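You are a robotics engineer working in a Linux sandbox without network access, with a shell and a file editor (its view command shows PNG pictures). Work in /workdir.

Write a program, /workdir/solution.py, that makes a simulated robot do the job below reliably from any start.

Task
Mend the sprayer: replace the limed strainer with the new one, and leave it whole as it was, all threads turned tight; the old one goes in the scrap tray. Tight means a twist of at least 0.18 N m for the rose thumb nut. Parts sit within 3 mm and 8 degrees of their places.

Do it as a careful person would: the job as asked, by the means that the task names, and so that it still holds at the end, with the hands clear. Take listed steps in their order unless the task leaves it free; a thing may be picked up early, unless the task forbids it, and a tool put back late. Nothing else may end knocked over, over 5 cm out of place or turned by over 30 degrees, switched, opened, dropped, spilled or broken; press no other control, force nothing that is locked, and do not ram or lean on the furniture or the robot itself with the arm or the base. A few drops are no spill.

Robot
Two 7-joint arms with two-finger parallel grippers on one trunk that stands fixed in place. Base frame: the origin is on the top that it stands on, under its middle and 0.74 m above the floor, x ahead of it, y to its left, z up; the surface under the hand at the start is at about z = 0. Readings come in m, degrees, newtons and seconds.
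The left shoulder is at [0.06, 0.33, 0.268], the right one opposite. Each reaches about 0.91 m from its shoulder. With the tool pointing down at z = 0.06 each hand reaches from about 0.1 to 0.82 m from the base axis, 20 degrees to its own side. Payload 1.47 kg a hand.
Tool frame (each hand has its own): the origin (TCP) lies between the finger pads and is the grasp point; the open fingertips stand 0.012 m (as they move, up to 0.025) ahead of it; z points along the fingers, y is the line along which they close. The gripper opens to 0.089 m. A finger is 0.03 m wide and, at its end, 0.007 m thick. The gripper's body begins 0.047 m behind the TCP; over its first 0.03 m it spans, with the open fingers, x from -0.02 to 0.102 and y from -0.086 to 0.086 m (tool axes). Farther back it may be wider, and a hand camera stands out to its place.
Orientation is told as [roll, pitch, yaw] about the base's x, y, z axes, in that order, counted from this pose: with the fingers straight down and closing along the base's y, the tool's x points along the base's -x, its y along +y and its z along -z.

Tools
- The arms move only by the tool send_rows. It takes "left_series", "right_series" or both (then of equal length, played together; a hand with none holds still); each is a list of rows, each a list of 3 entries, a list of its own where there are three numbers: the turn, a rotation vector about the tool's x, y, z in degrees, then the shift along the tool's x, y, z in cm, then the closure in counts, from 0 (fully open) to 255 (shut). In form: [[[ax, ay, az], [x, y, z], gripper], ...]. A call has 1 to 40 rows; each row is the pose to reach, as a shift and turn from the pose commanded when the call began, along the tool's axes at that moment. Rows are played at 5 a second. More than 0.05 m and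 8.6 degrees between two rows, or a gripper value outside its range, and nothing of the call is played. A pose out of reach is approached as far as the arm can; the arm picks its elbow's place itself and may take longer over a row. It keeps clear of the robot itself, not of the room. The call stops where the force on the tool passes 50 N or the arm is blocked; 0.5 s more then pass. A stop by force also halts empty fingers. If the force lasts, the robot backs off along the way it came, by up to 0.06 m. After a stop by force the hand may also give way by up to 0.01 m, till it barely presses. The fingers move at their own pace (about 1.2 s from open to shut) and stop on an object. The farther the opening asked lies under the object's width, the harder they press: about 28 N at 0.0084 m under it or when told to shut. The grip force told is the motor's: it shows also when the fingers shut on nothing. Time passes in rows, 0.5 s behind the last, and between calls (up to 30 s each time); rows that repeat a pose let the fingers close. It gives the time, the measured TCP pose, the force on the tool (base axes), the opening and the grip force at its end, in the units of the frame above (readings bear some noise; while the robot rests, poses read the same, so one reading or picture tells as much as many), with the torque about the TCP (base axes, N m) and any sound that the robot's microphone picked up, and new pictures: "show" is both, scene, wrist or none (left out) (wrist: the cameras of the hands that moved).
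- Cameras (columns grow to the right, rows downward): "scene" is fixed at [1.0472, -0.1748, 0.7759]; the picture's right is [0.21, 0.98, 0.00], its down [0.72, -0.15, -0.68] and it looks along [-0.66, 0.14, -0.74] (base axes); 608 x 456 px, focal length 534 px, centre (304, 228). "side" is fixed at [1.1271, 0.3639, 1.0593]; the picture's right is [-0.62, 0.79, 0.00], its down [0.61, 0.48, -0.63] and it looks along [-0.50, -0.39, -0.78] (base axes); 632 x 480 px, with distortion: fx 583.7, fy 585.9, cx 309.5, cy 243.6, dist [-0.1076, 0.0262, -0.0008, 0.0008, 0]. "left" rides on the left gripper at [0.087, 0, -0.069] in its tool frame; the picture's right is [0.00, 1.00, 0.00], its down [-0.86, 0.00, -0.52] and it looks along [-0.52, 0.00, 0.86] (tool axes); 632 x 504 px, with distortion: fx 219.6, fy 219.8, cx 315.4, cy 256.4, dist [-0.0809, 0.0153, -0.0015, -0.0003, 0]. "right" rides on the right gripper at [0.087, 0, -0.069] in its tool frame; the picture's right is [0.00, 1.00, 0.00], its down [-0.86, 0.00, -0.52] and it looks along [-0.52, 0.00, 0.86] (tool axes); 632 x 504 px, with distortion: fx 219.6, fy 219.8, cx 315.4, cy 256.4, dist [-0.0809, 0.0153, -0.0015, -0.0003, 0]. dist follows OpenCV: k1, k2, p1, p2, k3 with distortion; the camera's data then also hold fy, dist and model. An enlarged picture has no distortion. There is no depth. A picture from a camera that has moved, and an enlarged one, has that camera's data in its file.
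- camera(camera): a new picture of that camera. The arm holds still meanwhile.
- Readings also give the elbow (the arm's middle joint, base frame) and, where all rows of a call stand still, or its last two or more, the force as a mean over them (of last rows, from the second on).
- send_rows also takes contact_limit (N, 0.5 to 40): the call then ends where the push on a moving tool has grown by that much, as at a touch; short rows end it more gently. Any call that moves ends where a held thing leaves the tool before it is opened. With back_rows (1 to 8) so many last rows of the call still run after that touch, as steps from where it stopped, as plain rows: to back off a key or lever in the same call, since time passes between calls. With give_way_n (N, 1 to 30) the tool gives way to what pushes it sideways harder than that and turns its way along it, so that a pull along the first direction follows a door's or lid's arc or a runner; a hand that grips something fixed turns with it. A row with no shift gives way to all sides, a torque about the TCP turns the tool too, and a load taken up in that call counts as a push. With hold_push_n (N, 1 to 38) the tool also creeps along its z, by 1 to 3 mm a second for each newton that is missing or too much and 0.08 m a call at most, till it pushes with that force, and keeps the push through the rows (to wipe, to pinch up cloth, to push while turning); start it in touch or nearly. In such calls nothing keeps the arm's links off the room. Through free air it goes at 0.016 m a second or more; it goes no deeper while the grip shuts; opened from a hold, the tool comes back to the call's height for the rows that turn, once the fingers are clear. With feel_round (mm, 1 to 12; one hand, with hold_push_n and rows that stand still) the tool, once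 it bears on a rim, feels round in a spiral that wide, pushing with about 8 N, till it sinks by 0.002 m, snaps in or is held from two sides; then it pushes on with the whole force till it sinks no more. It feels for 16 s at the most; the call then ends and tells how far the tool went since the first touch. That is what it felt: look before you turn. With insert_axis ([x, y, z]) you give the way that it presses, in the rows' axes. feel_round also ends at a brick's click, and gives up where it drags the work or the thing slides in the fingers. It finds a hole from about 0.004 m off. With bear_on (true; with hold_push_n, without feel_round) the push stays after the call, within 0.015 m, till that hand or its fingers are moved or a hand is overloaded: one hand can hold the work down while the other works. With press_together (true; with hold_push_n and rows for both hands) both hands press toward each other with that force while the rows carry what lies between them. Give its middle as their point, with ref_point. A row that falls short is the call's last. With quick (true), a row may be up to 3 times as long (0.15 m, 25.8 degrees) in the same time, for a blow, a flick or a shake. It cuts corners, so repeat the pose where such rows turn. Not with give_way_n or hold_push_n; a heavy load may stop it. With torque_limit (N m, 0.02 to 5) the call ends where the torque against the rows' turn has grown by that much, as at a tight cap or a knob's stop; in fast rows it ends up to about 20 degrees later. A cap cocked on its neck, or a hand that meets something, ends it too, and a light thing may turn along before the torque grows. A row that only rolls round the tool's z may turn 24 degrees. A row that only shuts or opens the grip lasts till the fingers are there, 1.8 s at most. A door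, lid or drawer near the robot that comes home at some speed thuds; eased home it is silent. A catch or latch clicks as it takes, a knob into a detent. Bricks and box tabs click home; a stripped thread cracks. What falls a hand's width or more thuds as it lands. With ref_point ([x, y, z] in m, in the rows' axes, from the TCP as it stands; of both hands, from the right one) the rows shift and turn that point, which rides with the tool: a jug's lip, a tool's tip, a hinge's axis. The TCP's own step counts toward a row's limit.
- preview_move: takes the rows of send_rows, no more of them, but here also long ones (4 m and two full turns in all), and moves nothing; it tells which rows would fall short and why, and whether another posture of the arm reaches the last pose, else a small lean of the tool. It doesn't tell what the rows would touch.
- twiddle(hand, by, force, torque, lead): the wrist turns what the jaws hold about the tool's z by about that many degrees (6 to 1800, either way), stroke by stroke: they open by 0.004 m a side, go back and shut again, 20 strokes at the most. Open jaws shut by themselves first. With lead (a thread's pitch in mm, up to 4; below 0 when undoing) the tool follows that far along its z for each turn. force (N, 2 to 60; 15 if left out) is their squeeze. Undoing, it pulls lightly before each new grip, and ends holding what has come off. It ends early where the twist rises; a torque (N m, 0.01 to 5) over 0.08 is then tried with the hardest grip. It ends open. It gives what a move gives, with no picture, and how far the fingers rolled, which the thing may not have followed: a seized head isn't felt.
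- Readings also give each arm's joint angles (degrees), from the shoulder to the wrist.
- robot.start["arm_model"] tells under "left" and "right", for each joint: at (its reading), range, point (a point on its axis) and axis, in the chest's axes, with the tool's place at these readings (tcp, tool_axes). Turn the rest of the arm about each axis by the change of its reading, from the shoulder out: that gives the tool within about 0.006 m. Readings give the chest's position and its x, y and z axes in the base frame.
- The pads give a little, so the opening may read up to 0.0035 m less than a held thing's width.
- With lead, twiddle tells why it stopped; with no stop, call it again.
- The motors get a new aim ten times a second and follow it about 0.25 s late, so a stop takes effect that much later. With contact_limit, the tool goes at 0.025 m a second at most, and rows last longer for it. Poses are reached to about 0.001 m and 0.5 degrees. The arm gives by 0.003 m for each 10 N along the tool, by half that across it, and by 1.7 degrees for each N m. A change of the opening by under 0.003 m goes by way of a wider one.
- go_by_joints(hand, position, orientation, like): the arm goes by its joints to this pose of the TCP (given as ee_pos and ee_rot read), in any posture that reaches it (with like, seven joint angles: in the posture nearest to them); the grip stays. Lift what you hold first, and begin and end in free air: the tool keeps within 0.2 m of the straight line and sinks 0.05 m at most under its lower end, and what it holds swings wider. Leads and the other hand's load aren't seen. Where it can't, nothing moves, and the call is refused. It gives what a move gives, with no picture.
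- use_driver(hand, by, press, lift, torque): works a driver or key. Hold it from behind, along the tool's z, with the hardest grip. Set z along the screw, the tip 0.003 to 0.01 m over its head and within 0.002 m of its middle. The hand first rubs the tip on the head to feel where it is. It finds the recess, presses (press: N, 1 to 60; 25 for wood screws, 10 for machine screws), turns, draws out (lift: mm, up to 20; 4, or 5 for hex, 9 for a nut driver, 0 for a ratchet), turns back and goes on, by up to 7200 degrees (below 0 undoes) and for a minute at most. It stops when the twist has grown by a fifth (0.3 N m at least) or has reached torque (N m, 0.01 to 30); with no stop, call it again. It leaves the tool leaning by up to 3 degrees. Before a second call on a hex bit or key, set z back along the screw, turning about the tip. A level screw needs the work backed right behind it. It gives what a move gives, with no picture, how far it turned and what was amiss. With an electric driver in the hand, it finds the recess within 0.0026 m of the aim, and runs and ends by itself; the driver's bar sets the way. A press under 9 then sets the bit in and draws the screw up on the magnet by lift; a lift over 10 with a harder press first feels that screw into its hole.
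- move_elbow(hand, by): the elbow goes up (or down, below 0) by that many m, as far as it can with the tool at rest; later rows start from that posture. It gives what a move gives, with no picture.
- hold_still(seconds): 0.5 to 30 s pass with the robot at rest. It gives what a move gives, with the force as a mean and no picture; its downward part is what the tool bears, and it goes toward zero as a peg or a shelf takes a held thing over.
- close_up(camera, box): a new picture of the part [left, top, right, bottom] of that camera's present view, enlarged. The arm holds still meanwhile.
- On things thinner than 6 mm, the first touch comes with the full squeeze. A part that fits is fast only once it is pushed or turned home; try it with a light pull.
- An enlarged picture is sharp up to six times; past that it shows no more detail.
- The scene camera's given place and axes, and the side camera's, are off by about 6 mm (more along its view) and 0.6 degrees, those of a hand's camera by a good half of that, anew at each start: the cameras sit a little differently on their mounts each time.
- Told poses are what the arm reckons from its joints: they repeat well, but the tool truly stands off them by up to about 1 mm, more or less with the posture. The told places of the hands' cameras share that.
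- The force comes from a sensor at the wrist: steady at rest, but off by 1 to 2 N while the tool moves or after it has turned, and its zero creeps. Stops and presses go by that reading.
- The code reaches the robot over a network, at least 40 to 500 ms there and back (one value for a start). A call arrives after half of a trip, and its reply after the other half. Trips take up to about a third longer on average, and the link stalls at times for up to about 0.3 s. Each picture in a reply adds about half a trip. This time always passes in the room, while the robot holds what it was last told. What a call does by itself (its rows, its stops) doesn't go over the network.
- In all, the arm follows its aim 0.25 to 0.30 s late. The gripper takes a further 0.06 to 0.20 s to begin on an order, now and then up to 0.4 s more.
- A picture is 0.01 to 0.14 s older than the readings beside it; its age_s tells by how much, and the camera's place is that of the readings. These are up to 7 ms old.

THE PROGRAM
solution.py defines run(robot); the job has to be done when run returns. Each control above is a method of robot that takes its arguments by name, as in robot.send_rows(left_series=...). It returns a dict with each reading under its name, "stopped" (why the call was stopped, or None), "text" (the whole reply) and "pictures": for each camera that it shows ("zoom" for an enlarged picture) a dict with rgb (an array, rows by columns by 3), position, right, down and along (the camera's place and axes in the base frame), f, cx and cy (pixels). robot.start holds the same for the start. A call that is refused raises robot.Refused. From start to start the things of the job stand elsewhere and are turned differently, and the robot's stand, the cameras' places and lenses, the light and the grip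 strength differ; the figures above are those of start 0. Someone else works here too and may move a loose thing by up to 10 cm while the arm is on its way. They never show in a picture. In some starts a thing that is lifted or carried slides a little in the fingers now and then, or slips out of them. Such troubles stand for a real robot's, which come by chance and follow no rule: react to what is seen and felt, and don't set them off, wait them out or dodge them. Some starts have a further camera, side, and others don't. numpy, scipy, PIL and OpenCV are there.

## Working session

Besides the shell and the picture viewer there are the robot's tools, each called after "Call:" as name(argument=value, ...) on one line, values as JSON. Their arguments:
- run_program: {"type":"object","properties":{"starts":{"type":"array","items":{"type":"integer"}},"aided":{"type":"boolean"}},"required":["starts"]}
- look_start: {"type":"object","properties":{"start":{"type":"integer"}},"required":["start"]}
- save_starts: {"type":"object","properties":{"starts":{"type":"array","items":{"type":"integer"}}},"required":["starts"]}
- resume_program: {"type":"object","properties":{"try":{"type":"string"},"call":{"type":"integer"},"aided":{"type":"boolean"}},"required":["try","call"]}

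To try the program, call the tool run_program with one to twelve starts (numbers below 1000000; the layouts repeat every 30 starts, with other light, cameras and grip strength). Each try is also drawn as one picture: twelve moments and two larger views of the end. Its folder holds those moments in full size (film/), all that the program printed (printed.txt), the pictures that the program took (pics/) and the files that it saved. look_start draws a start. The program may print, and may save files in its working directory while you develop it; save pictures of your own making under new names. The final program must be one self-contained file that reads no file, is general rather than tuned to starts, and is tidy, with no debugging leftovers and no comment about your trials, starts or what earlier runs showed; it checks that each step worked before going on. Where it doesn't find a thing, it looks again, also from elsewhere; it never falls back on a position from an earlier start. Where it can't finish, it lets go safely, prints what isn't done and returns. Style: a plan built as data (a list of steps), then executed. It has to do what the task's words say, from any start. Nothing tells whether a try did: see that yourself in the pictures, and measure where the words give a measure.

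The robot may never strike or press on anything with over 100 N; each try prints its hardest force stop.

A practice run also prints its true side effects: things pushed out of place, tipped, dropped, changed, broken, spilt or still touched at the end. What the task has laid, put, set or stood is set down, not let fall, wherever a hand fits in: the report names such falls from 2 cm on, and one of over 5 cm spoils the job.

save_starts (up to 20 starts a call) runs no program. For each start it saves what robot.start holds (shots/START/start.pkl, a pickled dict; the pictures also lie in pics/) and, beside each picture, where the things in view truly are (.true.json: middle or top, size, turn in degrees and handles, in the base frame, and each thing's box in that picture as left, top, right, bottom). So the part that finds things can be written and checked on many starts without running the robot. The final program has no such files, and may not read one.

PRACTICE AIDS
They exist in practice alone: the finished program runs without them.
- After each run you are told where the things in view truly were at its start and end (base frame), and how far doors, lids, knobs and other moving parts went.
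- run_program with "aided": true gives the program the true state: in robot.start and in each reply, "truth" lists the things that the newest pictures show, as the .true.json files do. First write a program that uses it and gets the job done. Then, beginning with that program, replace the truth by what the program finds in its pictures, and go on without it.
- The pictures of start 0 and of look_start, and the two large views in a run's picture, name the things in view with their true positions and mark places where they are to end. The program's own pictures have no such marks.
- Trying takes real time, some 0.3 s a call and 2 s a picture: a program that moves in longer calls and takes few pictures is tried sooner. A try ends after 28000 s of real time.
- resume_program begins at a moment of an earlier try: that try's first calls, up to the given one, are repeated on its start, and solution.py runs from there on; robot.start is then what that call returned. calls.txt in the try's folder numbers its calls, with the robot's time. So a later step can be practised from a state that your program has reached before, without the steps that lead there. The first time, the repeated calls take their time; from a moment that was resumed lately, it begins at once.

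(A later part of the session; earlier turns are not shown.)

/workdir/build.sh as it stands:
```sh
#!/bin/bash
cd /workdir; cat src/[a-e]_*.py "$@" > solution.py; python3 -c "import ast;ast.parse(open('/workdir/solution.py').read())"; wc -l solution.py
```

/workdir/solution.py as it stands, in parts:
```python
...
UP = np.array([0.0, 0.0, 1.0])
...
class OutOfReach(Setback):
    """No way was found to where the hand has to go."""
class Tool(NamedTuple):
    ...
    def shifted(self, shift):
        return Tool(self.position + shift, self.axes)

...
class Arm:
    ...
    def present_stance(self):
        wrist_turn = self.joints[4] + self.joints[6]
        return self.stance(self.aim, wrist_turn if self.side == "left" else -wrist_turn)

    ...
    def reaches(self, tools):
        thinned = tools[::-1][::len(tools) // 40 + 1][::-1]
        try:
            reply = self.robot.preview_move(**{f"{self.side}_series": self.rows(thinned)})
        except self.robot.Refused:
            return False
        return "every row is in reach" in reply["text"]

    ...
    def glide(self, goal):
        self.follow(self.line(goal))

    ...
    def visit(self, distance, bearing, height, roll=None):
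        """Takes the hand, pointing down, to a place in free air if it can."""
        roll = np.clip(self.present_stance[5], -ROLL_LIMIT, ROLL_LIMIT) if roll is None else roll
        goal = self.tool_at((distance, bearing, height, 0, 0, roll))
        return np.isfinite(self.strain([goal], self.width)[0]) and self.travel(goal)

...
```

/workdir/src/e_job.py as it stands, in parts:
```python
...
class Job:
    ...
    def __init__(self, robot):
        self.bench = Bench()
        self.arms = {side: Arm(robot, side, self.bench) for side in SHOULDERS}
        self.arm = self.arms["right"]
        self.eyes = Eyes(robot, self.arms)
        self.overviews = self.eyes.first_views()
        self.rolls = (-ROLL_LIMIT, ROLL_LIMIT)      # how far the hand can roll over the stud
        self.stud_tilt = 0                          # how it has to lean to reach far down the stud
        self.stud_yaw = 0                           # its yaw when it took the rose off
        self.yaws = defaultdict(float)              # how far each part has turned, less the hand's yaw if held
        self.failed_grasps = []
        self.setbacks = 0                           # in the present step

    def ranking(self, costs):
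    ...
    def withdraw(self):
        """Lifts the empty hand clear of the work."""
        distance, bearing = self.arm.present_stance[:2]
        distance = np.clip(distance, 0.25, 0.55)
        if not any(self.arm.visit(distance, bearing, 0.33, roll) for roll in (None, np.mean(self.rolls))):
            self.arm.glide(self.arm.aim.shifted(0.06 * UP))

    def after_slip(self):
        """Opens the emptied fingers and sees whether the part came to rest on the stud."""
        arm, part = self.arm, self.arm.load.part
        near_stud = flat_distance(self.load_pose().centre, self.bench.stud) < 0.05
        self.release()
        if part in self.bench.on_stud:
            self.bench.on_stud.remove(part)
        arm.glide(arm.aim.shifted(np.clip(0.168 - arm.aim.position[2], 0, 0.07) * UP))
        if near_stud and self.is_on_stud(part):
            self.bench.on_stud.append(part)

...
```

```bash
cd /workdir && wc -l runs/040_start235/log.txt; W=220 ./lg 040_start235 | tail -70
```

```text
551 runs/040_start235/log.txt
[504 1050.4] preview right hand would fall short: row 1 2 3 4 5 (row 1: the arm would meet the other arm; short by .02 m and .0 degrees; another posture of the arm reaches the last pose)
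[505 1051.3] r 4 [-.0091 .159 .1797] [.1 .1 -42.8] F [.1 -3.6 .4] Mz .01 w .0452 .1 right hand out of reach approached as far as the arm can: row 1 (row 1: the arm would meet the other arm; short by .015 m and .0 degrees
[505 1051.3] ### Setback while trying to w: the arm fell short of a pose.
[506 1051.3] preview right hand would fall short: row 1 2 3 4 5 (row 1: the arm would meet the other arm; short by .03 m and .0 degrees; another posture of the arm reaches the last pose)
[507 1051.3] preview right hand would fall short: row 1 2 3 4 5 (row 1: the arm would meet the other arm; short by .02 m and .0 degrees; another posture of the arm reaches the last pose)
[508 1052.2] r 4 [-.0091 .159 .1797] [.1 .1 -42.8] F [.0 -3.5 .0] Mz .0 w .0452 .1 right hand out of reach approached as far as the arm can: row 1 (row 1: the arm would meet the other arm; short by .015 m and .0 degrees)
[508 1052.2] ### Setback while trying to w: the arm fell short of a pose.
[509 1052.2] preview right hand would fall short: row 1 2 3 4 5 (row 1: the arm would meet the other arm; short by .03 m and .0 degrees; another posture of the arm reaches the last pose)
[510 1052.2] preview right hand would fall short: row 1 2 3 4 5 (row 1: the arm would meet the other arm; short by .02 m and .0 degrees; another posture of the arm reaches the last pose)
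[511 1053.1] r 4 [-.0091 .159 .1797] [.1 .1 -42.8] F [.1 -3.8 .4] Mz .0 w .0452 .1 right hand out of reach approached as far as the arm can: row 1 (row 1: the arm would meet the other arm; short by .015 m and .0 degrees)
[511 1053.1] ### Setback while trying to w: the arm fell short of a pose.
[512 1053.1] preview right hand would fall short: row 1 2 3 4 5 (row 1: the arm would meet the other arm; short by .03 m and .0 degrees; another posture of the arm reaches the last pose)
[513 1053.1] preview right hand would fall short: row 1 2 3 4 5 (row 1: the arm would meet the other arm; short by .02 m and .0 degrees; another posture of the arm reaches the last pose)
[514 1054.0] r 4 [-.0091 .159 .1797] [.1 .1 -42.8] F [-.2 -3.5 .3] Mz -.01 w .0452 .0 right hand out of reach approached as far as the arm can: row 1 (row 1: the arm would meet the other arm; short by .015 m and .0 degre
[514 1054.0] ### Setback while trying to w: the arm fell short of a pose.
[515 1054.0] preview right hand would fall short: row 1 2 3 4 5 (row 1: the arm would meet the other arm; short by .03 m and .0 degrees; another posture of the arm reaches the last pose)
[516 1054.0] preview right hand would fall short: row 1 2 3 4 5 (row 1: the arm would meet the other arm; short by .02 m and .0 degrees; another posture of the arm reaches the last pose)
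[517 1054.9] r 4 [-.0091 .159 .1797] [.1 .1 -42.8] F [.0 -3.7 .4] Mz .01 w .0452 .1 right hand out of reach approached as far as the arm can: row 1 (row 1: the arm would meet the other arm; short by .015 m and .0 degrees
[517 1054.9] ### Setback while trying to w: the arm fell short of a pose.
[518 1054.9] preview right hand would fall short: row 1 2 3 4 5 (row 1: the arm would meet the other arm; short by .03 m and .0 degrees; another posture of the arm reaches the last pose)
[519 1054.9] preview right hand would fall short: row 1 2 3 4 5 (row 1: the arm would meet the other arm; short by .02 m and .0 degrees; another posture of the arm reaches the last pose)
[520 1055.8] r 4 [-.0091 .159 .1797] [.1 .1 -42.8] F [.1 -3.5 .5] Mz .01 w .0452 .1 right hand out of reach approached as far as the arm can: row 1 (row 1: the arm would meet the other arm; short by .015 m and .0 degrees
[520 1055.8] ### Setback while trying to w: the arm fell short of a pose.
[521 1057.0] r 1 [-.0091 .159 .1797] [.1 .1 -42.8] F [.1 -3.7 .2] Mz .0 w .0592 .1
[521 1057.0] ### Done: stress.
[522 1057.0] preview right hand would fall short: row 1 2 3 4 5 (row 1: the arm would meet the other arm; short by .03 m and .0 degrees; another posture of the arm reaches the last pose)
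[523 1057.0] preview right hand would fall short: row 1 2 3 4 5 (row 1: the arm would meet the other arm; short by .02 m and .0 degrees; another posture of the arm reaches the last pose)
[524 1057.8] r 4 [-.0091 .159 .1797] [.1 .1 -42.8] F [-.3 -3.4 .2] Mz .0 w .0592 .1 right hand out of reach approached as far as the arm can: row 1 (row 1: the arm would meet the other arm; short by .015 m and .0 degrees
[524 1057.8] ### Setback while trying to take the hand clear: the arm fell short of a pose.
[525 1057.8] preview right hand would fall short: row 1 2 3 4 5 (row 1: the arm would meet the other arm; short by .03 m and .0 degrees; another posture of the arm reaches the last pose)
[526 1057.8] preview right hand would fall short: row 1 2 3 4 5 (row 1: the arm would meet the other arm; short by .02 m and .0 degrees; another posture of the arm reaches the last pose)
[527 1058.8] r 4 [-.0091 .159 .1797] [.1 .1 -42.8] F [.1 -3.4 .2] Mz .0 w .0592 .1 right hand out of reach approached as far as the arm can: row 1 (row 1: the arm would meet the other arm; short by .015 m and .0 degrees)
[527 1058.8] ### Setback while trying to take the hand clear: the arm fell short of a pose.
[528 1058.8] preview right hand would fall short: row 1 2 3 4 5 (row 1: the arm would meet the other arm; short by .03 m and .0 degrees; another posture of the arm reaches the last pose)
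[529 1058.8] preview right hand would fall short: row 1 2 3 4 5 (row 1: the arm would meet the other arm; short by .02 m and .0 degrees; another posture of the arm reaches the last pose)
[530 1059.7] r 4 [-.0091 .159 .1797] [.1 .1 -42.8] F [.1 -3.4 .6] Mz .0 w .0592 .1 right hand out of reach approached as far as the arm can: row 1 (row 1: the arm would meet the other arm; short by .015 m and .0 degrees)
[530 1059.7] ### Setback while trying to take the hand clear: the arm fell short of a pose.
[531 1059.7] preview right hand would fall short: row 1 2 3 4 5 (row 1: the arm would meet the other arm; short by .03 m and .0 degrees; another posture of the arm reaches the last pose)
[532 1059.7] preview right hand would fall short: row 1 2 3 4 5 (row 1: the arm would meet the other arm; short by .02 m and .0 degrees; another posture of the arm reaches the last pose)
[533 1060.5] r 4 [-.0091 .159 .1797] [.1 .1 -42.8] F [.2 -3.8 .3] Mz .01 w .0592 .1 right hand out of reach approached as far as the arm can: row 1 (row 1: the arm would meet the other arm; short by .015 m and .0 degrees
[533 1060.5] ### Setback while trying to take the hand clear: the arm fell short of a pose.
[534 1060.5] preview right hand would fall short: row 1 2 3 4 5 (row 1: the arm would meet the other arm; short by .03 m and .0 degrees; another posture of the arm reaches the last pose)
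[535 1060.5] preview right hand would fall short: row 1 2 3 4 5 (row 1: the arm would meet the other arm; short by .02 m and .0 degrees; another posture of the arm reaches the last pose)
[536 1061.5] r 4 [-.0091 .159 .1797] [.1 .1 -42.8] F [.0 -3.6 .4] Mz .0 w .0592 .1 right hand out of reach approached as far as the arm can: row 1 (row 1: the arm would meet the other arm; short by .015 m and .0 degrees)
[536 1061.5] ### Setback while trying to take the hand clear: the arm fell short of a pose.
[537 1061.5] preview right hand would fall short: row 1 2 3 4 5 (row 1: the arm would meet the other arm; short by .03 m and .0 degrees; another posture of the arm reaches the last pose)
[538 1061.5] preview right hand would fall short: row 1 2 3 4 5 (row 1: the arm would meet the other arm; short by .02 m and .0 degrees; another posture of the arm reaches the last pose)
[539 1062.3] r 4 [-.0091 .159 .1797] [.1 .1 -42.8] F [-.2 -3.3 .4] Mz .0 w .0592 .0 right hand out of reach approached as far as the arm can: row 1 (row 1: the arm would meet the other arm; short by .015 m and .0 degrees
[539 1062.3] ### Setback while trying to take the hand clear: the arm fell short of a pose.
[540 1062.3] preview right hand would fall short: row 1 2 3 4 5 (row 1: the arm would meet the other arm; short by .03 m and .0 degrees; another posture of the arm reaches the last pose)
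[541 1062.3] preview right hand would fall short: row 1 2 3 4 5 (row 1: the arm would meet the other arm; short by .02 m and .0 degrees; another posture of the arm reaches the last pose)
[542 1063.3] r 4 [-.0091 .159 .1797] [.1 .1 -42.8] F [.1 -3.5 .2] Mz .0 w .0592 .1 right hand out of reach approached as far as the arm can: row 1 (row 1: the arm would meet the other arm; short by .015 m and .0 degrees)
[542 1063.3] ### Setback while trying to take the hand clear: the arm fell short of a pose.
[543 1064.5] r 1 [-.009 .159 .1796] [.1 .1 -42.8] F [.1 -3.6 .6] Mz .0 w .0733 .1
[544 1065.2] r 4 [-.009 .159 .1796] [.1 .1 -42.8] F [.1 -3.1 .1] Mz .0 w .0733 .0 right hand out of reach approached as far as the arm can: row 1 (row 1: the arm would meet the other arm; short by .015 m and .0 degrees)
[544 1065.2] ### Setback while trying to take the hand clear: the arm fell short of a pose.
[545 1066.0] r 4 [-.0091 .159 .1796] [.1 .1 -42.8] F [.0 -3.5 .2] Mz .0 w .0733 .0 right hand out of reach approached as far as the arm can: row 1 (row 1: the arm would meet the other arm; short by .015 m and .0 degrees)
[545 1066.0] ### Setback while trying to take the hand clear: the arm fell short of a pose.
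[546 1066.8] r 4 [-.0091 .159 .1796] [.1 .1 -42.8] F [-.2 -3.8 .4] Mz -.01 w .0733 .1 right hand out of reach approached as far as the arm can: row 1 (row 1: the arm would meet the other arm; short by .015 m and .0 degre
[546 1066.8] ### Setback while trying to take the hand clear: the arm fell short of a pose.
[547 1067.6] r 4 [-.009 .159 .1796] [.1 .1 -42.8] F [.2 -3.6 .3] Mz .0 w .0733 .0 right hand out of reach approached as far as the arm can: row 1 (row 1: the arm would meet the other arm; short by .015 m and .0 degrees)
[547 1067.6] ### Setback while trying to take the hand clear: the arm fell short of a pose.
[548 1068.4] r 4 [-.0091 .159 .1796] [.1 .1 -42.8] F [.0 -3.5 .2] Mz .0 w .0733 .1 right hand out of reach approached as far as the arm can: row 1 (row 1: the arm would meet the other arm; short by .015 m and .0 degrees)
[548 1068.4] ### Setback while trying to take the hand clear: the arm fell short of a pose.
[549 1069.2] r 4 [-.009 .159 .1796] [.1 .1 -42.8] F [-.2 -3.7 .2] Mz .0 w .0733 .0 right hand out of reach approached as far as the arm can: row 1 (row 1: the arm would meet the other arm; short by .015 m and .0 degrees)
[549 1069.2] ### Setback while trying to take the hand clear: the arm fell short of a pose.
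[550 1070.0] r 4 [-.0091 .159 .1796] [.1 .1 -42.8] F [.2 -3.7 .4] Mz .0 w .0733 .0 right hand out of reach approached as far as the arm can: row 1 (row 1: the arm would meet the other arm; short by .015 m and .0 degrees)
[550 1070.0] ### Setback while trying to take the hand clear: the arm fell short of a pose.
[550 1070.0] ### Not done: take the hand clear. arm fell sho|arm fell sho|arm fell sho|arm fell sho|arm fell sho|arm fell sho|arm fell sho|arm fell sho|arm fell sho|arm fell sho|arm fell sho|arm fell sho|arm fell sho|arm
[550 1070.0] ### cpu 627
```

```bash
cd /workdir && W=150 ./lg 040_start235 169 505 | grep -v preview | grep -v -E 'zoom|camera|close_up|hold_still' | awk 'NR%1==0' | cut -c1-150 | head -90
```

```text
[169 245.8] r hold [.366 -.0987 .1682] [.2 .5 -159.5] F [.2 .0 -.1] Mz .0 w .0304 .1
[169 245.8] TRUTH {new strainer: ([.111 .112 .011] 0 41.0) rose thumb nut: ([.115 .217 .013] 90 140.0)}
[170 245.8] TRUTH {rose thumb nut: ([.111 .22 .013] 90 140.0)}
[171 245.8] TRUTH {rose thumb nut: ([.106 .224 .013] 90 140.0)}
[172 245.8] TRUTH {rose thumb nut: ([.1 .23 .013] 90 140.0)}
[173 245.8] TRUTH {rose thumb nut: ([.094 .234 .013] 90 -40.0)}
[174 245.8] TRUTH {rose thumb nut: ([.085 .242 .013] 90 -40.0)}
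[174 245.8] fit_resting side thumb nut -> Fit([.0748 .2387 .0342] [.64 .76 .02] e=.41 c=.96) 3.1s
[175 245.8] TRUTH {rose thumb nut: ([.033 .285 .013] 90 -40.0)}
[176 254.3] r 21 [.0022 .124 .1395] [-.1 24.9 -46.7] F [.5 -3.7 .6] Mz -.13 w .0304 .0
[177 255.2] r move hand=right by=.3 [.0024 .1241 .14] [.0 25.0 -46.7] F [.1 -3.1 .5] Mz -.13 w .0304 .1 right hand out of reach approached as far as t
[178 256.3] r hold [.0024 .1241 .1399] [.0 25.0 -46.8] F [.0 -3.3 .8] Mz -.15 w .0304 .1
[179 256.3] fit_resting right thumb nut -> Fit([.0981 .274 .0125] [ .73 -.68 -0. ] e=.12 c=.03) 1.9s
[179 256.3] ### Setback while trying to recover: the hand cannot get at the thumb nut.
[181 265.7] r 30 [.5589 -.3303 .2697] [-.2 .0 180.0] F [-.4 -.1 .1] Mz -.02 w .0304 .1
[182 266.6] r move hand=right by=.3 [.559 -.3301 .2695] [-.1 -.1 -180.0] F [-.1 .2 .1] Mz .0 w .0304 .1 right hand out of reach approached as far as t
[183 267.8] r hold [.559 -.3301 .2695] [-.1 -.1 -180.0] F [-.3 .2 .1] Mz -.01 w .0304 .0
[187 267.8] fit_resting right thumb nut -> Fit([ .5546 -.0444 .0185] [-.96 -.28 -0. ] e=.24 c=.23) 2.3s
[188 267.8] fit_resting scene thumb nut -> Fit([ .5664 -.0337 .0185] [-.89 -.46 -0. ] e=.16 c=.33) 4.3s
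[189 267.8] fit_resting side thumb nut -> Fit([.0337 .2967 .0125] [-.65 -.76 -0. ] e=.25 c=.78) 2.9s
[190 267.8] fit_resting scene thumb nut -> Fit([.0274 .3025 .0125] [ .79 .62 -0. ] e=.16 c=.29) 4.1s
[191 267.8] fit_resting right thumb nut -> Fit([.2958 .0669 .0125] [-.76 -.65 -0. ] e=.19 c=.48) 5.0s
[191 267.8] fit_resting right thumb nut -> Fit([ .4125 -.0742 .1205] [ .91 .42 -0. ] e=.12 c=.20) 2.0s
[191 267.8] fit_resting right thumb nut -> Fit([ .3874 -.0273 .0935] [ .64 .77 -0. ] e=.14 c=.26) 2.4s
[192 267.8] fit_resting side thumb nut -> Fit([ .5916 -.0484 .0125] [-.19 .98 -0. ] e=.20 c=.03) 5.3s
[193 267.8] fit_resting scene thumb nut -> Fit([.3555 .0279 .0125] [ .79 .61 -0. ] e=.15 c=.33) 3.0s
[193 267.8] fit_resting scene thumb nut -> Fit([ .4175 -.0613 .1205] [-.79 -.61 -0. ] e=.17 c=.03) 3.8s
[193 267.8] fit_resting scene thumb nut -> Fit([ .4034 -.0366 .0935] [ .8 .61 -0. ] e=.15 c=.18) 3.5s
[195 311.0] r 16 [.5593 -.3305 .3298] [-.1 .0 -60.0] F [.6 -2.8 .2] Mz .0 w .0304 .1
[196 311.9] r move hand=right by=.3 [.5593 -.3306 .3295] [-.1 .0 -60.2] F [.5 -2.8 .3] Mz .0 w .0304 .0 right hand out of reach approached as far as t
[197 313.0] r hold [.5592 -.3305 .3296] [-.1 .0 -60.2] F [.5 -2.6 .0] Mz .0 w .0304 .0
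[201 313.0] fit_resting scene thumb nut -> Fit([ .5659 -.0323 .0185] [-.89 -.45 -0. ] e=.17 c=.37) 3.8s
[202 313.0] fit_resting side thumb nut -> Fit([.0337 .2967 .0125] [-.65 -.76 -0. ] e=.25 c=.79) 3.2s
[203 313.0] fit_resting side thumb nut -> Fit([ .5921 -.0483 .0125] [-.19 .98 -0. ] e=.20 c=.03) 4.7s
[205 329.2] r 16 [.5591 -.3305 .3301] [-.1 -.2 180.0] F [-.3 .0 -.3] Mz .0 w .0304 .0
[206 330.1] r move hand=right by=.3 [.5591 -.3304 .3301] [-.1 -.2 180.0] F [.2 .1 -.2] Mz .0 w .0304 .0 right hand out of reach approached as far as t
[207 331.2] r hold [.5592 -.3304 .3301] [-.1 -.2 180.0] F [-.1 -.1 -.3] Mz -.01 w .0304 .2
[211 331.2] fit_resting scene thumb nut -> Fit([ .5671 -.0188 .0185] [ .2 -.98 -0. ] e=.17 c=.81) 4.1s
[212 331.2] fit_resting right thumb nut -> Fit([ .5558 -.0481 .0185] [-.96 -.27 -0. ] e=.23 c=.23) 2.7s
[213 331.2] fit_resting side thumb nut -> Fit([.0337 .2965 .0125] [-.65 -.76 -0. ] e=.24 c=.79) 3.5s
[214 331.2] fit_resting right thumb nut -> Fit([.0241 .2927 .0056] [ 0. 0. -1.] e=.16 c=.42) 3.0s
[215 331.2] fit_resting side thumb nut -> Fit([ .5921 -.0482 .0125] [-.18 .98 -0. ] e=.20 c=.03) 4.6s
[217 353.6] r 16 [.559 -.3304 .3298] [-.1 .0 59.8] F [.4 -2.6 .0] Mz .01 w .0304 .0
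[218 354.5] r move hand=right by=.3 [.559 -.3304 .3298] [-.1 .0 59.9] F [.4 -2.8 .2] Mz .0 w .0304 .0 right hand out of reach approached as far as the
[219 355.6] r hold [.559 -.3304 .3298] [-.1 .0 59.9] F [.0 -2.4 .2] Mz .0 w .0304 .0
[223 355.6] fit_resting scene thumb nut -> Fit([ .5667 -.0333 .0185] [-.87 -.49 -0. ] e=.17 c=.35) 3.8s
[224 355.6] fit_resting right thumb nut -> Fit([ .5591 -.0505 .0401] [.09 .7 .7 ] e=.18 c=.43) 3.7s
[225 355.6] fit_resting side thumb nut -> Fit([.0336 .2965 .0125] [-.65 -.76 -0. ] e=.24 c=.79) 3.5s
[226 355.6] fit_resting right thumb nut -> Fit([.0346 .2766 .0125] [ .61 -.8 -0. ] e=.23 c=.42) 3.1s
[227 355.6] fit_resting side thumb nut -> Fit([ .5919 -.0483 .0125] [-.17 .98 -0. ] e=.21 c=.03) 4.2s
[229 377.0] r 8 [.4054 -.5299 .3299] [-.1 -.1 59.9] F [.3 -2.8 .1] Mz .0 w .0304 .0
[230 378.4] r move hand=right by=.3 [.4062 -.5296 .3297] [-.1 -.1 59.9] F [.1 -2.8 .2] Mz .0 w .0304 .0 right hand out of reach approached as far as t
[231 379.5] r hold [.4062 -.5298 .3299] [-.1 -.1 59.9] F [-.2 -2.5 .2] Mz .0 w .0304 .2
[235 379.5] fit_resting side thumb nut -> Fit([.0337 .2966 .0125] [-.65 -.76 -0. ] e=.25 c=.78) 3.4s
[236 379.5] fit_resting scene thumb nut -> Fit([.0274 .3025 .0125] [ .79 .62 -0. ] e=.16 c=.27) 3.8s
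[237 379.5] fit_resting scene thumb nut -> Fit([ .5669 -.0187 .0185] [ .19 -.98 -0. ] e=.17 c=.83) 4.0s
[238 379.5] fit_resting side thumb nut -> Fit([ .5907 -.0485 .0125] [-.18 .98 -0. ] e=.21 c=.03) 4.4s
[240 401.1] r 23 [.4058 -.5301 .3297] [.0 .1 -120.0] F [-.2 -.5 .1] Mz .0 w .0304 .0
[241 401.9] r move hand=right by=.3 [.4059 -.5299 .3298] [.0 .1 -120.2] F [-.3 -.7 .0] Mz .0 w .0304 .1 right hand out of reach approached as far as t
[242 403.1] r hold [.4059 -.5299 .3298] [.0 .1 -120.2] F [-.1 -.6 .1] Mz .0 w .0304 .1
[246 403.1] fit_resting side thumb nut -> Fit([.0336 .2965 .0125] [-.65 -.76 -0. ] e=.24 c=.79) 3.6s
[247 403.1] fit_resting scene thumb nut -> Fit([.0273 .3031 .0125] [ .8 .6 -0. ] e=.16 c=.29) 4.0s
[248 403.1] fit_resting scene thumb nut -> Fit([ .5669 -.0187 .0185] [ .16 -.99 -0. ] e=.16 c=.82) 3.2s
[249 403.1] fit_resting side thumb nut -> Fit([ .5921 -.0483 .0125] [-.19 .98 -0. ] e=.20 c=.03) 4.4s
[251 422.8] r 16 [.4068 -.1298 .3304] [.1 .2 119.9] F [.0 -1.1 .0] Mz .01 w .0304 .1
[252 423.7] r move hand=right by=.3 [.4069 -.1293 .33] [.1 .1 120.1] F [-.1 -.7 .1] Mz -.01 w .0304 .1 right hand out of reach approached as far as th
[253 424.9] r hold [.4069 -.1294 .3301] [.1 .1 120.1] F [-.1 -.9 .1] Mz .0 w .0304 .1
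[257 424.9] fit_resting scene thumb nut -> Fit([ .5663 -.0338 .0185] [-.89 -.46 -0. ] e=.16 c=.33) 3.6s
[258 424.9] fit_resting right thumb nut -> Fit([ .5788 -.0391 .0185] [-.02 1. -0. ] e=.10 c=.65) 2.8s
[259 424.9] fit_resting side thumb nut -> Fit([.0337 .2966 .0125] [-.65 -.76 -0. ] e=.25 c=.77) 3.4s
[260 424.9] fit_resting right thumb nut -> Fit([ .4023 -.0368 .0935] [ .78 .63 -0. ] e=.09 c=.27) 2.5s
[260 424.9] fit_resting right thumb nut -> Fit([ .3781 -.0829 .1205] [-.89 -.46 -0. ] e=.18 c=.03) 1.9s
[260 424.9] fit_resting right thumb nut -> Fit([.3809 .0061 .0185] [-.96 -.28 -0. ] e=.14 c=.43) 2.7s
[261 424.9] fit_resting side thumb nut -> Fit([ .5921 -.0482 .0125] [-.18 .98 -0. ] e=.20 c=.03) 4.5s
[263 452.5] r 23 [.4072 -.1303 .33] [.2 .2 -59.8] F [.6 -2.7 .4] Mz .01 w .0304 .0
[264 453.6] r hold [.4069 -.1299 .33] [.2 .2 -59.9] F [.2 -2.7 .1] Mz .0 w .0304 .1
[268 453.6] fit_resting scene thumb nut -> Fit([ .5658 -.0325 .0185] [-.89 -.46 -0. ] e=.16 c=.37) 3.3s
[269 453.6] fit_resting side thumb nut -> Fit([.0337 .2967 .0125] [-.65 -.76 -0. ] e=.25 c=.78) 2.9s
[270 453.6] fit_resting right thumb nut -> Fit([ .5832 -.0507 .0239] [-.87 0. -.49] e=.21 c=.70) 2.4s
[271 453.6] fit_resting right thumb nut -> Fit([ .3921 -.0524 .1711] [-.08 .03 1. ] e=.23 c=.04) 2.4s
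[271 453.6] fit_resting right thumb nut -> Fit([ .392 -.0524 .1712] [-.08 .03 1. ] e=.23 c=.04) 2.1s
[271 453.6] fit_resting right thumb nut -> Fit([ .409 -.0434 .0185] [-.99 .13 -0. ] e=.08 c=.32) 2.8s
[271 453.6] ### Setback while trying to recover: the thumb nut is nowhere to be seen.
[275 453.6] fit_resting scene thumb nut -> Fit([ .5669 -.0187 .0185] [ .19 -.98 -0. ] e=.16 c=.83) 3.8s
[276 453.6] fit_resting side thumb nut -> Fit([.0337 .2967 .0125] [-.65 -.76 -0. ] e=.25 c=.78) 2.9s
[277 453.6] fit_resting right thumb nut -> Fit([ .5835 -.0507 .0234] [-.88 0. -.48] e=.20 c=.70) 2.4s
[278 453.6] fit_resting right thumb nut -> Fit([ .3952 -.0563 .0935] [ .76 -.65 -0. ] e=.07 c=.32) 2.2s
[278 453.6] fit_resting right thumb nut -> Fit([ .3908 -.0571 .1205] [-.79 .62 -0. ] e=.06 c=.27) 2.0s
[278 453.6] fit_resting right thumb nut -> Fit([ .4088 -.0415 .0185] [-1. .04 -0. ] e=.09 c=.36) 2.8s
[280 488.3] r 4 [.4069 -.13 .3299] [.1 -.2 -30.2] F [.5 -4.3 .2] Mz .0 w .0304 .1
```

```bash
cd /workdir && for r in 040_start235 040_start290 040_start212; do echo == $r; W=600 ./lg $r | grep TRUTH | grep -o '^\[[0-9]* [0-9.]*\]\|new strainer: ([^)]*)' | paste -sd' ' | sed 's/ \[\([0-9]* [0-9.]*\)\]/\n[\1]/g' | grep 'new str' | head -8; done; cat runs/040_start231/printed.txt | cut -c1-200
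```

```text
== 040_start235
[1 0] new strainer: ([.26 .04 .011] 0 -132.0)
[168 244.6] new strainer: ([.125 .105 .011] 0 18.0)
[169 245.8] new strainer: ([.111 .112 .011] 0 41.0)
== 040_start290
[1 0] new strainer: ([.196 .257 .011] 0 110.0)
[224 399.9] new strainer: ([.199 .296 .011] 0 122.0)
== 040_start212
[1 0] new strainer: ([.276 -.047 .011] 0 39.0)
[82 143.6] new strainer: ([.257 -.044 .011] 0 33.0)
[83 144.8] new strainer: ([.248 -.043 .011] 0 30.0)
[170 334.4] new strainer: ([.247 -.043 .011] 0 30.0)
[188 355.6] new strainer: ([.246 -.043 .011] 0 30.0)
[207 376.8] new strainer: ([.247 -.043 .011] 0 30.0)
[209 378.9] new strainer: ([.246 -.043 .011] 0 30.0)
DROP 89  nut [0.011 0.168 0.012] tilt 62 ok 212 s hand cannot |hand cannot |hand cannot |fingers did |fingers did 
DROP 239  nut [-0.045 -0.     0.013] tilt 0 FAILED 106 s hand cannot |hand cannot |hand cannot |hand cannot |fingers did |fingers did |fingers did 
cpu 74
```

```bash
cd /workdir && Q=1 W=330 ./lg 040_start235 270 505 | grep -v -E 'fit_resting|TRUTH' | grep -n -B8 -A6 -m1 'would meet the other arm; short by .015' | cut -c1-330
```

```text
63-[498 1045.8] ### DROP 169 nut [-.289 .271 .013] tilt 90 FAILED 800 s hand cannot | is nowhere |hand cannot |hand cannot |hand cannot |hand cannot |hand cannot 
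64-[499 1049.5] r 1 [-.0091 .1588 .1701] [.1 .1 -42.8] F [.3 -3.5 .3] Mz .0 w .0452 .0 q [80 8 18 117 -3 55 -37]
65-[500 1049.5] preview right hand would fall short: row 1 2 3 4 5 (row 1: the arm would meet the other arm; short by .021 m and .0 degrees; another posture of the arm reaches the last pose)
66-[501 1049.5] preview right hand would fall short: row 2 3 4 5 6 (row 2: the arm would meet the other arm; short by .021 m and .0 degrees; another posture of the arm reaches the last pose)
67-[502 1050.4] r 4 [-.009 .159 .1798] [.1 .1 -42.8] F [-.1 -3.4 -.1] Mz .0 w .0452 .1 q [80 8 18 116 -3 56 -37] right hand out of reach approached as far as the arm can: row 1 (row 1: the arm would meet the other arm; short by .006 m and .0 degrees)
68-[502 1050.4] ### Setback while trying to w: the arm fell short of a pose.
69-[503 1050.4] preview right hand would fall short: row 1 2 3 4 5 (row 1: the arm would meet the other arm; short by .03 m and .0 degrees; another posture of the arm reaches the last pose)
70-[504 1050.4] preview right hand would fall short: row 1 2 3 4 5 (row 1: the arm would meet the other arm; short by .02 m and .0 degrees; another posture of the arm reaches the last pose)
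71:[505 1051.3] r 4 [-.0091 .159 .1797] [.1 .1 -42.8] F [.1 -3.6 .4] Mz .01 w .0452 .1 q [80 8 18 116 -3 56 -37] right hand out of reach approached as far as the arm can: row 1 (row 1: the arm would meet the other arm; short by .015 m and .0 degrees)
72-[505 1051.3] ### Setback while trying to w: the arm fell short of a pose.
```

```bash
cd /workdir && cat dev/ed.py | head -30; python - <<'E'
import sys; sys.path.insert(0,'dev')
p='src/e_job.py'; s=open(p).read()
old=s[s.index('        distance, bearing = self.arm.present_stance[:2]\n        distance = np.clip(distance, 0.25, 0.55)'):s.index('    def after_slip')]
new='''        arm = self.arm
        distance, bearing = arm.present_stance[:2]
        if any(arm.visit(np.clip(distance, 0.25, 0.55), bearing, 0.33, roll) for roll in (None, np.mean(self.rolls))):
            return
        higher = arm.aim.shifted(0.06 * UP)
        if not arm.reaches([higher]):
            raise OutOfReach("the hand cannot rise from here")
        arm.glide(higher)

'''
open(p,'w').write(s.replace(old,new))
E
./build.sh && awk 'length>120' src/*.py; python -m pyflakes solution.py 2>&1 | head; python -c "import solution" && cp solution.py dev/solution_041.py && grep -n -i -E 'truth|debug|open\(|imwrite|TODO' solution.py | head; wc -l solution.py
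```

```text
H,V,B,A,J=[f'/workdir/src/{n}.py' for n in ('a_head','b_vision','c_bench','d_arm','e_job')]
def sub(f,a,b,n=1):
    s=open(f).read(); assert s.count(a)>=1,(f,a); assert n==0 or s.count(a)==n,(s.count(a),a); open(f,'w').write(s.replace(a,b))
def cut(f,a,z,b):
    """replace from a up to (not including) z"""
    s=open(f).read(); i=s.index(a); j=s.index(z,i+1) if z else len(s); open(f,'w').write(s[:i]+b+s[j:])
2038 solution.py
python3.13: No module named pyflakes
2038 solution.py
```

Call:
run_program(starts=[318,319,320,321,322,323,324,325,326,327,328,329], aided=false)

```text
start 318: the program ran to its end; ended at 448 s after 289 calls; force stops 0; side effects: none; picture: runs/041_start318/film.png
truly, at the start (base frame, m): new strainer middle [0.418, -0.181, 0.011], turned -39.0 degrees; spray rose middle [0.4, -0.05, 0.092], turned -90.0 degrees; rose thumb nut middle [0.4, -0.05, 0.116], turned -90.0 degrees; gun scrap top [0.718, -0.086, 0.004], turned 7.0 degrees; leaflet middle [0.406, 0.163, 0.133], turned 19.0 degrees
truly, at the end (base frame, m): new strainer middle [0.399, -0.049, 0.092], turned -24.0 degrees; spray rose middle [0.399, -0.05, 0.092], turned -92.0 degrees; rose thumb nut middle [0.4, -0.05, 0.116], turned 164.0 degrees; limed strainer middle [0.716, -0.088, 0.015], turned -154.0 degrees; gun scrap top [0.718, -0.086, 0.004], turned 7.0 degrees; leaflet middle [0.406, 0.163, 0.133], turned 19.0 degrees
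Done: find the things on the bench.
Done: bring a hand over the sprayer.
Done: measure the sprayer.
Done: undo the thumb nut and lay it aside.
Done: lift the rose off and lay it aside.
Done: put the limed strainer in the scrap tray.
Done: put the new strainer on the stud.
Done: put the rose back.
Done: put the thumb nut back.
Done: run the thumb nut down its thread.
The thumb nut is down on the rose, turned to 0.27 N m.
Done: turn the thumb nut tight.
Done: take the hand clear.

start 319: the program ran to its end; ended at 645 s after 359 calls; force stops 0; side effects: none; picture: runs/041_start319/film.png
truly, at the start (base frame, m): new strainer middle [0.246, 0.021, 0.011], turned 179.0 degrees; spray rose middle [0.177, -0.106, 0.092], turned -135.0 degrees; rose thumb nut middle [0.177, -0.106, 0.116], turned -135.0 degrees; gun scrap top [0.266, -0.356, 0.004], turned -14.0 degrees; leaflet middle [0.501, 0.043, 0.133], turned -33.0 degrees; scrap tray middle [0.266, -0.356, 0.014], turned -14.0 degrees
truly, at the end (base frame, m): new strainer middle [0.177, -0.107, 0.092], turned 164.0 degrees; spray rose middle [0.177, -0.105, 0.092], turned -127.0 degrees; rose thumb nut middle [0.177, -0.106, 0.116], turned -67.0 degrees; limed strainer middle [0.264, -0.345, 0.015], turned -133.0 degrees; gun scrap top [0.266, -0.356, 0.004], turned -14.0 degrees; scrap tray middle [0.266, -0.356, 0.014], turned -14.0 degrees; leaflet middle [0.501, 0.043, 0.133], turned -33.0 degrees
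Done: find the things on the bench.
Done: bring a hand over the sprayer.
Done: measure the sprayer.
Done: undo the thumb nut and lay it aside.
Done: lift the rose off and lay it aside.
Done: put the limed strainer in the scrap tray.
Done: put the new strainer on the stud.
Setback while trying to put the rose back: the rose left the fingers.
Done: put the rose back.
Done: put the thumb nut back.
Done: run the thumb nut down its thread.
The thumb nut is down on the rose, turned to 0.28 N m.
Done: turn the thumb nut tight.
Done: take the hand clear.

start 320: the program ran to its end; ended at 479 s after 297 calls; force stops 0; side effects: none; picture: runs/041_start320/film.png
truly, at the start (base frame, m): new strainer middle [0.196, 0.257, 0.011], turned 110.0 degrees; spray rose middle [0.2, 0.15, 0.092], turned -180.0 degrees; rose thumb nut middle [0.2, 0.15, 0.116], turned -180.0 degrees; gun scrap top [0.063, -0.142, 0.004], turned -123.0 degrees; leaflet middle [0.484, 0.205, 0.133], turned -85.0 degrees
truly, at the end (base frame, m): new strainer middle [0.2, 0.149, 0.092], turned 36.0 degrees; spray rose middle [0.2, 0.15, 0.092], turned 180.0 degrees; rose thumb nut middle [0.2, 0.15, 0.116], turned 77.0 degrees; limed strainer middle [0.065, -0.148, 0.015], turned 83.0 degrees; gun scrap top [0.063, -0.142, 0.004], turned -123.0 degrees; leaflet middle [0.484, 0.205, 0.133], turned -85.0 degrees
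Done: find the things on the bench.
Done: bring a hand over the sprayer.
Done: measure the sprayer.
Done: undo the thumb nut and lay it aside.
Done: lift the rose off and lay it aside.
Done: put the limed strainer in the scrap tray.
Done: put the new strainer on the stud.
Done: put the rose back.
Done: put the thumb nut back.
Done: run the thumb nut down its thread.
The thumb nut is down on the rose, turned to 0.30 N m.
Done: turn the thumb nut tight.
Done: take the hand clear.

start 321: the program ran to its end; ended at 404 s after 268 calls; force stops 0; side effects: none; picture: runs/041_start321/film.png
truly, at the start (base frame, m): new strainer middle [0.68, -0.029, 0.011], turned -138.0 degrees; spray rose middle [0.6, 0.05, 0.092], turned 90.0 degrees; rose thumb nut middle [0.6, 0.05, 0.116], turned 90.0 degrees; gun scrap top [0.33, 0.029, 0.004], turned -176.0 degrees; scrap tray middle [0.33, 0.029, 0.014], turned -176.0 degrees; leaflet middle [0.685, -0.226, 0.133], turned 176.0 degrees
truly, at the end (base frame, m): new strainer middle [0.601, 0.049, 0.092], turned -138.0 degrees; spray rose middle [0.6, 0.051, 0.092], turned 90.0 degrees; rose thumb nut middle [0.6, 0.05, 0.116], turned -13.0 degrees; limed strainer middle [0.331, 0.033, 0.015], turned 70.0 degrees; gun scrap top [0.33, 0.029, 0.004], turned -176.0 degrees; scrap tray middle [0.33, 0.029, 0.014], turned -176.0 degrees; leaflet middle [0.685, -0.226, 0.133], turned 176.0 degrees
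Done: find the things on the bench.
Done: bring a hand over the sprayer.
Done: measure the sprayer.
Done: undo the thumb nut and lay it aside.
Done: lift the rose off and lay it aside.
Done: put the limed strainer in the scrap tray.
Done: put the new strainer on the stud.
Done: put the rose back.
Done: put the thumb nut back.
Done: run the thumb nut down its thread.
The thumb nut is down on the rose, turned to 0.27 N m.
Done: turn the thumb nut tight.
Done: take the hand clear.

start 322: the program ran to its end; ended at 427 s after 274 calls; force stops 0; side effects: none; picture: runs/041_start322/film.png
truly, at the start (base frame, m): new strainer middle [0.404, -0.046, 0.011], turned 177.0 degrees; spray rose middle [0.5, -0.05, 0.092], turned -90.0 degrees; rose thumb nut middle [0.5, -0.05, 0.116], turned -90.0 degrees; gun scrap top [0.794, -0.01, 0.004], turned 3.0 degrees; leaflet middle [0.563, 0.288, 0.133], turned 1.0 degrees
truly, at the end (base frame, m): new strainer middle [0.501, -0.049, 0.092], turned 176.0 degrees; spray rose middle [0.5, -0.05, 0.092], turned -90.0 degrees; rose thumb nut middle [0.5, -0.05, 0.116], turned 166.0 degrees; limed strainer middle [0.796, -0.009, 0.015], turned 104.0 degrees; gun scrap top [0.795, -0.01, 0.004], turned 3.0 degrees; leaflet middle [0.563, 0.288, 0.133], turned 1.0 degrees; scrap tray middle [0.795, -0.01, 0.014], turned 3.0 degrees
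Done: find the things on the bench.
Done: bring a hand over the sprayer.
Done: measure the sprayer.
Done: undo the thumb nut and lay it aside.
Done: lift the rose off and lay it aside.
Done: put the limed strainer in the scrap tray.
Done: put the new strainer on the stud.
Done: put the rose back.
Done: put the thumb nut back.
Done: run the thumb nut down its thread.
The thumb nut is down on the rose, turned to 0.28 N m.
Done: turn the thumb nut tight.
Done: take the hand clear.

start 323: the program ran to its end; ended at 518 s after 278 calls; force stops 0; side effects: none; picture: runs/041_start323/film.png
truly, at the start (base frame, m): new strainer middle [0.219, 0.064, 0.011], turned 4.0 degrees; spray rose middle [0.25, -0.1, 0.092], turned -180.0 degrees; rose thumb nut middle [0.25, -0.1, 0.116], turned -180.0 degrees; gun scrap top [0.228, -0.394, 0.004], turned -65.0 degrees; scrap tray middle [0.228, -0.394, 0.014], turned -65.0 degrees; leaflet middle [0.522, -0.203, 0.133], turned -80.0 degrees
truly, at the end (base frame, m): new strainer middle [0.25, -0.099, 0.092], turned -10.0 degrees; spray rose middle [0.249, -0.1, 0.092], turned -178.0 degrees; rose thumb nut middle [0.25, -0.1, 0.116], turned 61.0 degrees; limed strainer middle [0.232, -0.392, 0.015], turned 19.0 degrees; gun scrap top [0.228, -0.394, 0.004], turned -65.0 degrees; leaflet middle [0.522, -0.203, 0.133], turned -80.0 degrees; scrap tray middle [0.228, -0.394, 0.014], turned -65.0 degrees
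Done: find the things on the bench.
Done: bring a hand over the sprayer.
Done: measure the sprayer.
Done: undo the thumb nut and lay it aside.
Done: lift the rose off and lay it aside.
Done: put the limed strainer in the scrap tray.
Done: put the new strainer on the stud.
Done: put the rose back.
Done: put the thumb nut back.
Done: run the thumb nut down its thread.
The thumb nut is down on the rose, turned to 0.27 N m.
Done: turn the thumb nut tight.
Done: take the hand clear.

start 324: the program ran to its end; ended at 465 s after 296 calls; force stops 0; side effects: none; picture: runs/041_start324/film.png
truly, at the start (base frame, m): new strainer middle [0.354, -0.055, 0.011], turned -68.0 degrees; spray rose middle [0.5, -0.05, 0.092], turned -90.0 degrees; rose thumb nut middle [0.5, -0.05, 0.116], turned -90.0 degrees; gun scrap top [0.752, -0.158, 0.004], turned -36.0 degrees; leaflet middle [0.546, 0.162, 0.133], turned 3.0 degrees
truly, at the end (base frame, m): new strainer middle [0.5, -0.05, 0.092], turned -83.0 degrees; spray rose middle [0.5, -0.05, 0.092], turned -89.0 degrees; rose thumb nut middle [0.5, -0.05, 0.116], turned 165.0 degrees; limed strainer middle [0.749, -0.155, 0.015], turned 162.0 degrees; gun scrap top [0.752, -0.158, 0.004], turned -36.0 degrees; leaflet middle [0.546, 0.162, 0.133], turned 3.0 degrees; scrap tray middle [0.752, -0.158, 0.014], turned -36.0 degrees
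Done: find the things on the bench.
Done: bring a hand over the sprayer.
Done: measure the sprayer.
Done: undo the thumb nut and lay it aside.
Done: lift the rose off and lay it aside.
Done: put the limed strainer in the scrap tray.
Done: put the new strainer on the stud.
Setback while trying to put the rose back: the rose left the fingers.
Done: put the rose back.
Done: put the thumb nut back.
Done: run the thumb nut down its thread.
The thumb nut is down on the rose, turned to 0.28 N m.
Done: turn the thumb nut tight.
Done: take the hand clear.

start 325: the program ran to its end; ended at 406 s after 272 calls; force stops 0; side effects: none; picture: runs/041_start325/film.png
truly, at the start (base frame, m): new strainer middle [0.26, 0.04, 0.011], turned -132.0 degrees; spray rose middle [0.4, -0.05, 0.092], turned -90.0 degrees; rose thumb nut middle [0.4, -0.05, 0.116], turned -90.0 degrees; gun scrap top [0.714, -0.137, 0.004], turned 4.0 degrees; leaflet middle [0.539, 0.255, 0.133], turned -15.0 degrees
truly, at the end (base frame, m): new strainer middle [0.4, -0.05, 0.092], turned -147.0 degrees; spray rose middle [0.399, -0.05, 0.092], turned -89.0 degrees; rose thumb nut middle [0.4, -0.05, 0.116], turned 161.0 degrees; limed strainer middle [0.714, -0.133, 0.015], turned 180.0 degrees; gun scrap top [0.714, -0.137, 0.004], turned 4.0 degrees; leaflet middle [0.539, 0.255, 0.133], turned -15.0 degrees
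Done: find the things on the bench.
Done: bring a hand over the sprayer.
Done: measure the sprayer.
Done: undo the thumb nut and lay it aside.
Done: lift the rose off and lay it aside.
Done: put the limed strainer in the scrap tray.
Done: put the new strainer on the stud.
Done: put the rose back.
Done: put the thumb nut back.
Done: run the thumb nut down its thread.
The thumb nut is down on the rose, turned to 0.28 N m.
Done: turn the thumb nut tight.
Done: take the hand clear.

start 326: the program ran to its end; ended at 459 s after 302 calls; force stops 0; side effects: none; picture: runs/041_start326/film.png
truly, at the start (base frame, m): new strainer middle [0.766, 0.045, 0.011], turned -108.0 degrees; spray rose middle [0.6, 0.05, 0.092], turned 90.0 degrees; rose thumb nut middle [0.6, 0.05, 0.116], turned 90.0 degrees; gun scrap top [0.295, 0.043, 0.004], turned -172.0 degrees; leaflet middle [0.603, -0.192, 0.133], turned 168.0 degrees; scrap tray middle [0.295, 0.043, 0.014], turned -172.0 degrees
truly, at the end (base frame, m): new strainer middle [0.6, 0.05, 0.092], turned -57.0 degrees; spray rose middle [0.6, 0.051, 0.092], turned 90.0 degrees; rose thumb nut middle [0.6, 0.05, 0.116], turned -15.0 degrees; limed strainer middle [0.292, 0.045, 0.015], turned 67.0 degrees; gun scrap top [0.295, 0.043, 0.004], turned -172.0 degrees; leaflet middle [0.603, -0.192, 0.133], turned 168.0 degrees; scrap tray middle [0.295, 0.043, 0.014], turned -172.0 degrees
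Done: find the things on the bench.
Done: bring a hand over the sprayer.
Done: measure the sprayer.
Done: undo the thumb nut and lay it aside.
Done: lift the rose off and lay it aside.
Done: put the limed strainer in the scrap tray.
Setback while trying to put the new strainer on the stud: the fingers did not get hold of the new strainer.
Done: put the new strainer on the stud.
Done: put the rose back.
Done: put the thumb nut back.
Done: run the thumb nut down its thread.
The thumb nut is down on the rose, turned to 0.28 N m.
Done: turn the thumb nut tight.
Done: take the hand clear.

start 327: the program ran to its end; ended at 443 s after 272 calls; force stops 0; side effects: none; picture: runs/041_start327/film.png
truly, at the start (base frame, m): new strainer middle [0.218, -0.071, 0.011], turned 167.0 degrees; spray rose middle [0.25, -0.2, 0.092], turned -180.0 degrees; rose thumb nut middle [0.25, -0.2, 0.116], turned -180.0 degrees; gun scrap top [0.166, -0.543, 0.004], turned -91.0 degrees; leaflet middle [0.455, -0.279, 0.133], turned -79.0 degrees; scrap tray middle [0.166, -0.543, 0.014], turned -91.0 degrees
truly, at the end (base frame, m): new strainer middle [0.25, -0.199, 0.092], turned 137.0 degrees; spray rose middle [0.25, -0.2, 0.092], turned -180.0 degrees; rose thumb nut middle [0.25, -0.2, 0.116], turned 78.0 degrees; limed strainer middle [0.171, -0.542, 0.015], turned 60.0 degrees; gun scrap top [0.166, -0.543, 0.004], turned -91.0 degrees; leaflet middle [0.455, -0.279, 0.133], turned -79.0 degrees
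Done: find the things on the bench.
Done: bring a hand over the sprayer.
Done: measure the sprayer.
Done: undo the thumb nut and lay it aside.
Done: lift the rose off and lay it aside.
Done: put the limed strainer in the scrap tray.
Done: put the new strainer on the stud.
Done: put the rose back.
Done: put the thumb nut back.
Done: run the thumb nut down its thread.
The thumb nut is down on the rose, turned to 0.28 N m.
Done: turn the thumb nut tight.
Done: take the hand clear.

start 328: the program ran to its end; ended at 487 s after 302 calls; force stops 0; side effects: none; picture: runs/041_start328/film.png
truly, at the start (base frame, m): new strainer middle [0.842, 0.006, 0.011], turned 20.0 degrees; spray rose middle [0.6, 0.05, 0.092], turned 90.0 degrees; rose thumb nut middle [0.6, 0.05, 0.116], turned 90.0 degrees; gun scrap top [0.257, 0.072, 0.004], turned 170.0 degrees; scrap tray middle [0.257, 0.072, 0.014], turned 170.0 degrees; leaflet middle [0.633, -0.207, 0.133], turned 174.0 degrees
truly, at the end (base frame, m): new strainer middle [0.6, 0.049, 0.092], turned -40.0 degrees; spray rose middle [0.6, 0.05, 0.092], turned 90.0 degrees; rose thumb nut middle [0.6, 0.05, 0.116], turned -13.0 degrees; limed strainer middle [0.258, 0.075, 0.015], turned 65.0 degrees; gun scrap top [0.257, 0.072, 0.004], turned 170.0 degrees; leaflet middle [0.633, -0.207, 0.133], turned 174.0 degrees; scrap tray middle [0.257, 0.072, 0.014], turned 170.0 degrees
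Done: find the things on the bench.
Done: bring a hand over the sprayer.
Done: measure the sprayer.
Done: undo the thumb nut and lay it aside.
Done: lift the rose off and lay it aside.
Done: put the limed strainer in the scrap tray.
Done: put the new strainer on the stud.
Done: put the rose back.
Done: put the thumb nut back.
Done: run the thumb nut down its thread.
The thumb nut is down on the rose, turned to 0.28 N m.
Done: turn the thumb nut tight.
Done: take the hand clear.

start 329: the program ran to its end; ended at 505 s after 268 calls; force stops 0; side effects: none; picture: runs/041_start329/film.png
truly, at the start (base frame, m): new strainer middle [0.691, 0.237, 0.011], turned -39.0 degrees; spray rose middle [0.6, 0.05, 0.092], turned 90.0 degrees; rose thumb nut middle [0.6, 0.05, 0.116], turned 90.0 degrees; gun scrap top [0.289, 0.106, 0.004], turned -154.0 degrees; leaflet middle [0.5, -0.138, 0.133], turned -178.0 degrees; scrap tray middle [0.289, 0.106, 0.014], turned -154.0 degrees
truly, at the end (base frame, m): new strainer middle [0.6, 0.05, 0.092], turned -54.0 degrees; spray rose middle [0.6, 0.05, 0.092], turned 90.0 degrees; rose thumb nut middle [0.6, 0.05, 0.116], turned -14.0 degrees; limed strainer middle [0.289, 0.107, 0.015], turned 74.0 degrees; gun scrap top [0.289, 0.106, 0.004], turned -154.0 degrees; leaflet middle [0.5, -0.138, 0.133], turned -178.0 degrees; scrap tray middle [0.289, 0.106, 0.014], turned -154.0 degrees
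Done: find the things on the bench.
Done: bring a hand over the sprayer.
Done: measure the sprayer.
Done: undo the thumb nut and lay it aside.
Done: lift the rose off and lay it aside.
Done: put the limed strainer in the scrap tray.
Done: put the new strainer on the stud.
Done: put the rose back.
Done: put the thumb nut back.
Done: run the thumb nut down its thread.
The thumb nut is down on the rose, turned to 0.30 N m.
Done: turn the thumb nut tight.
Done: take the hand clear.
```

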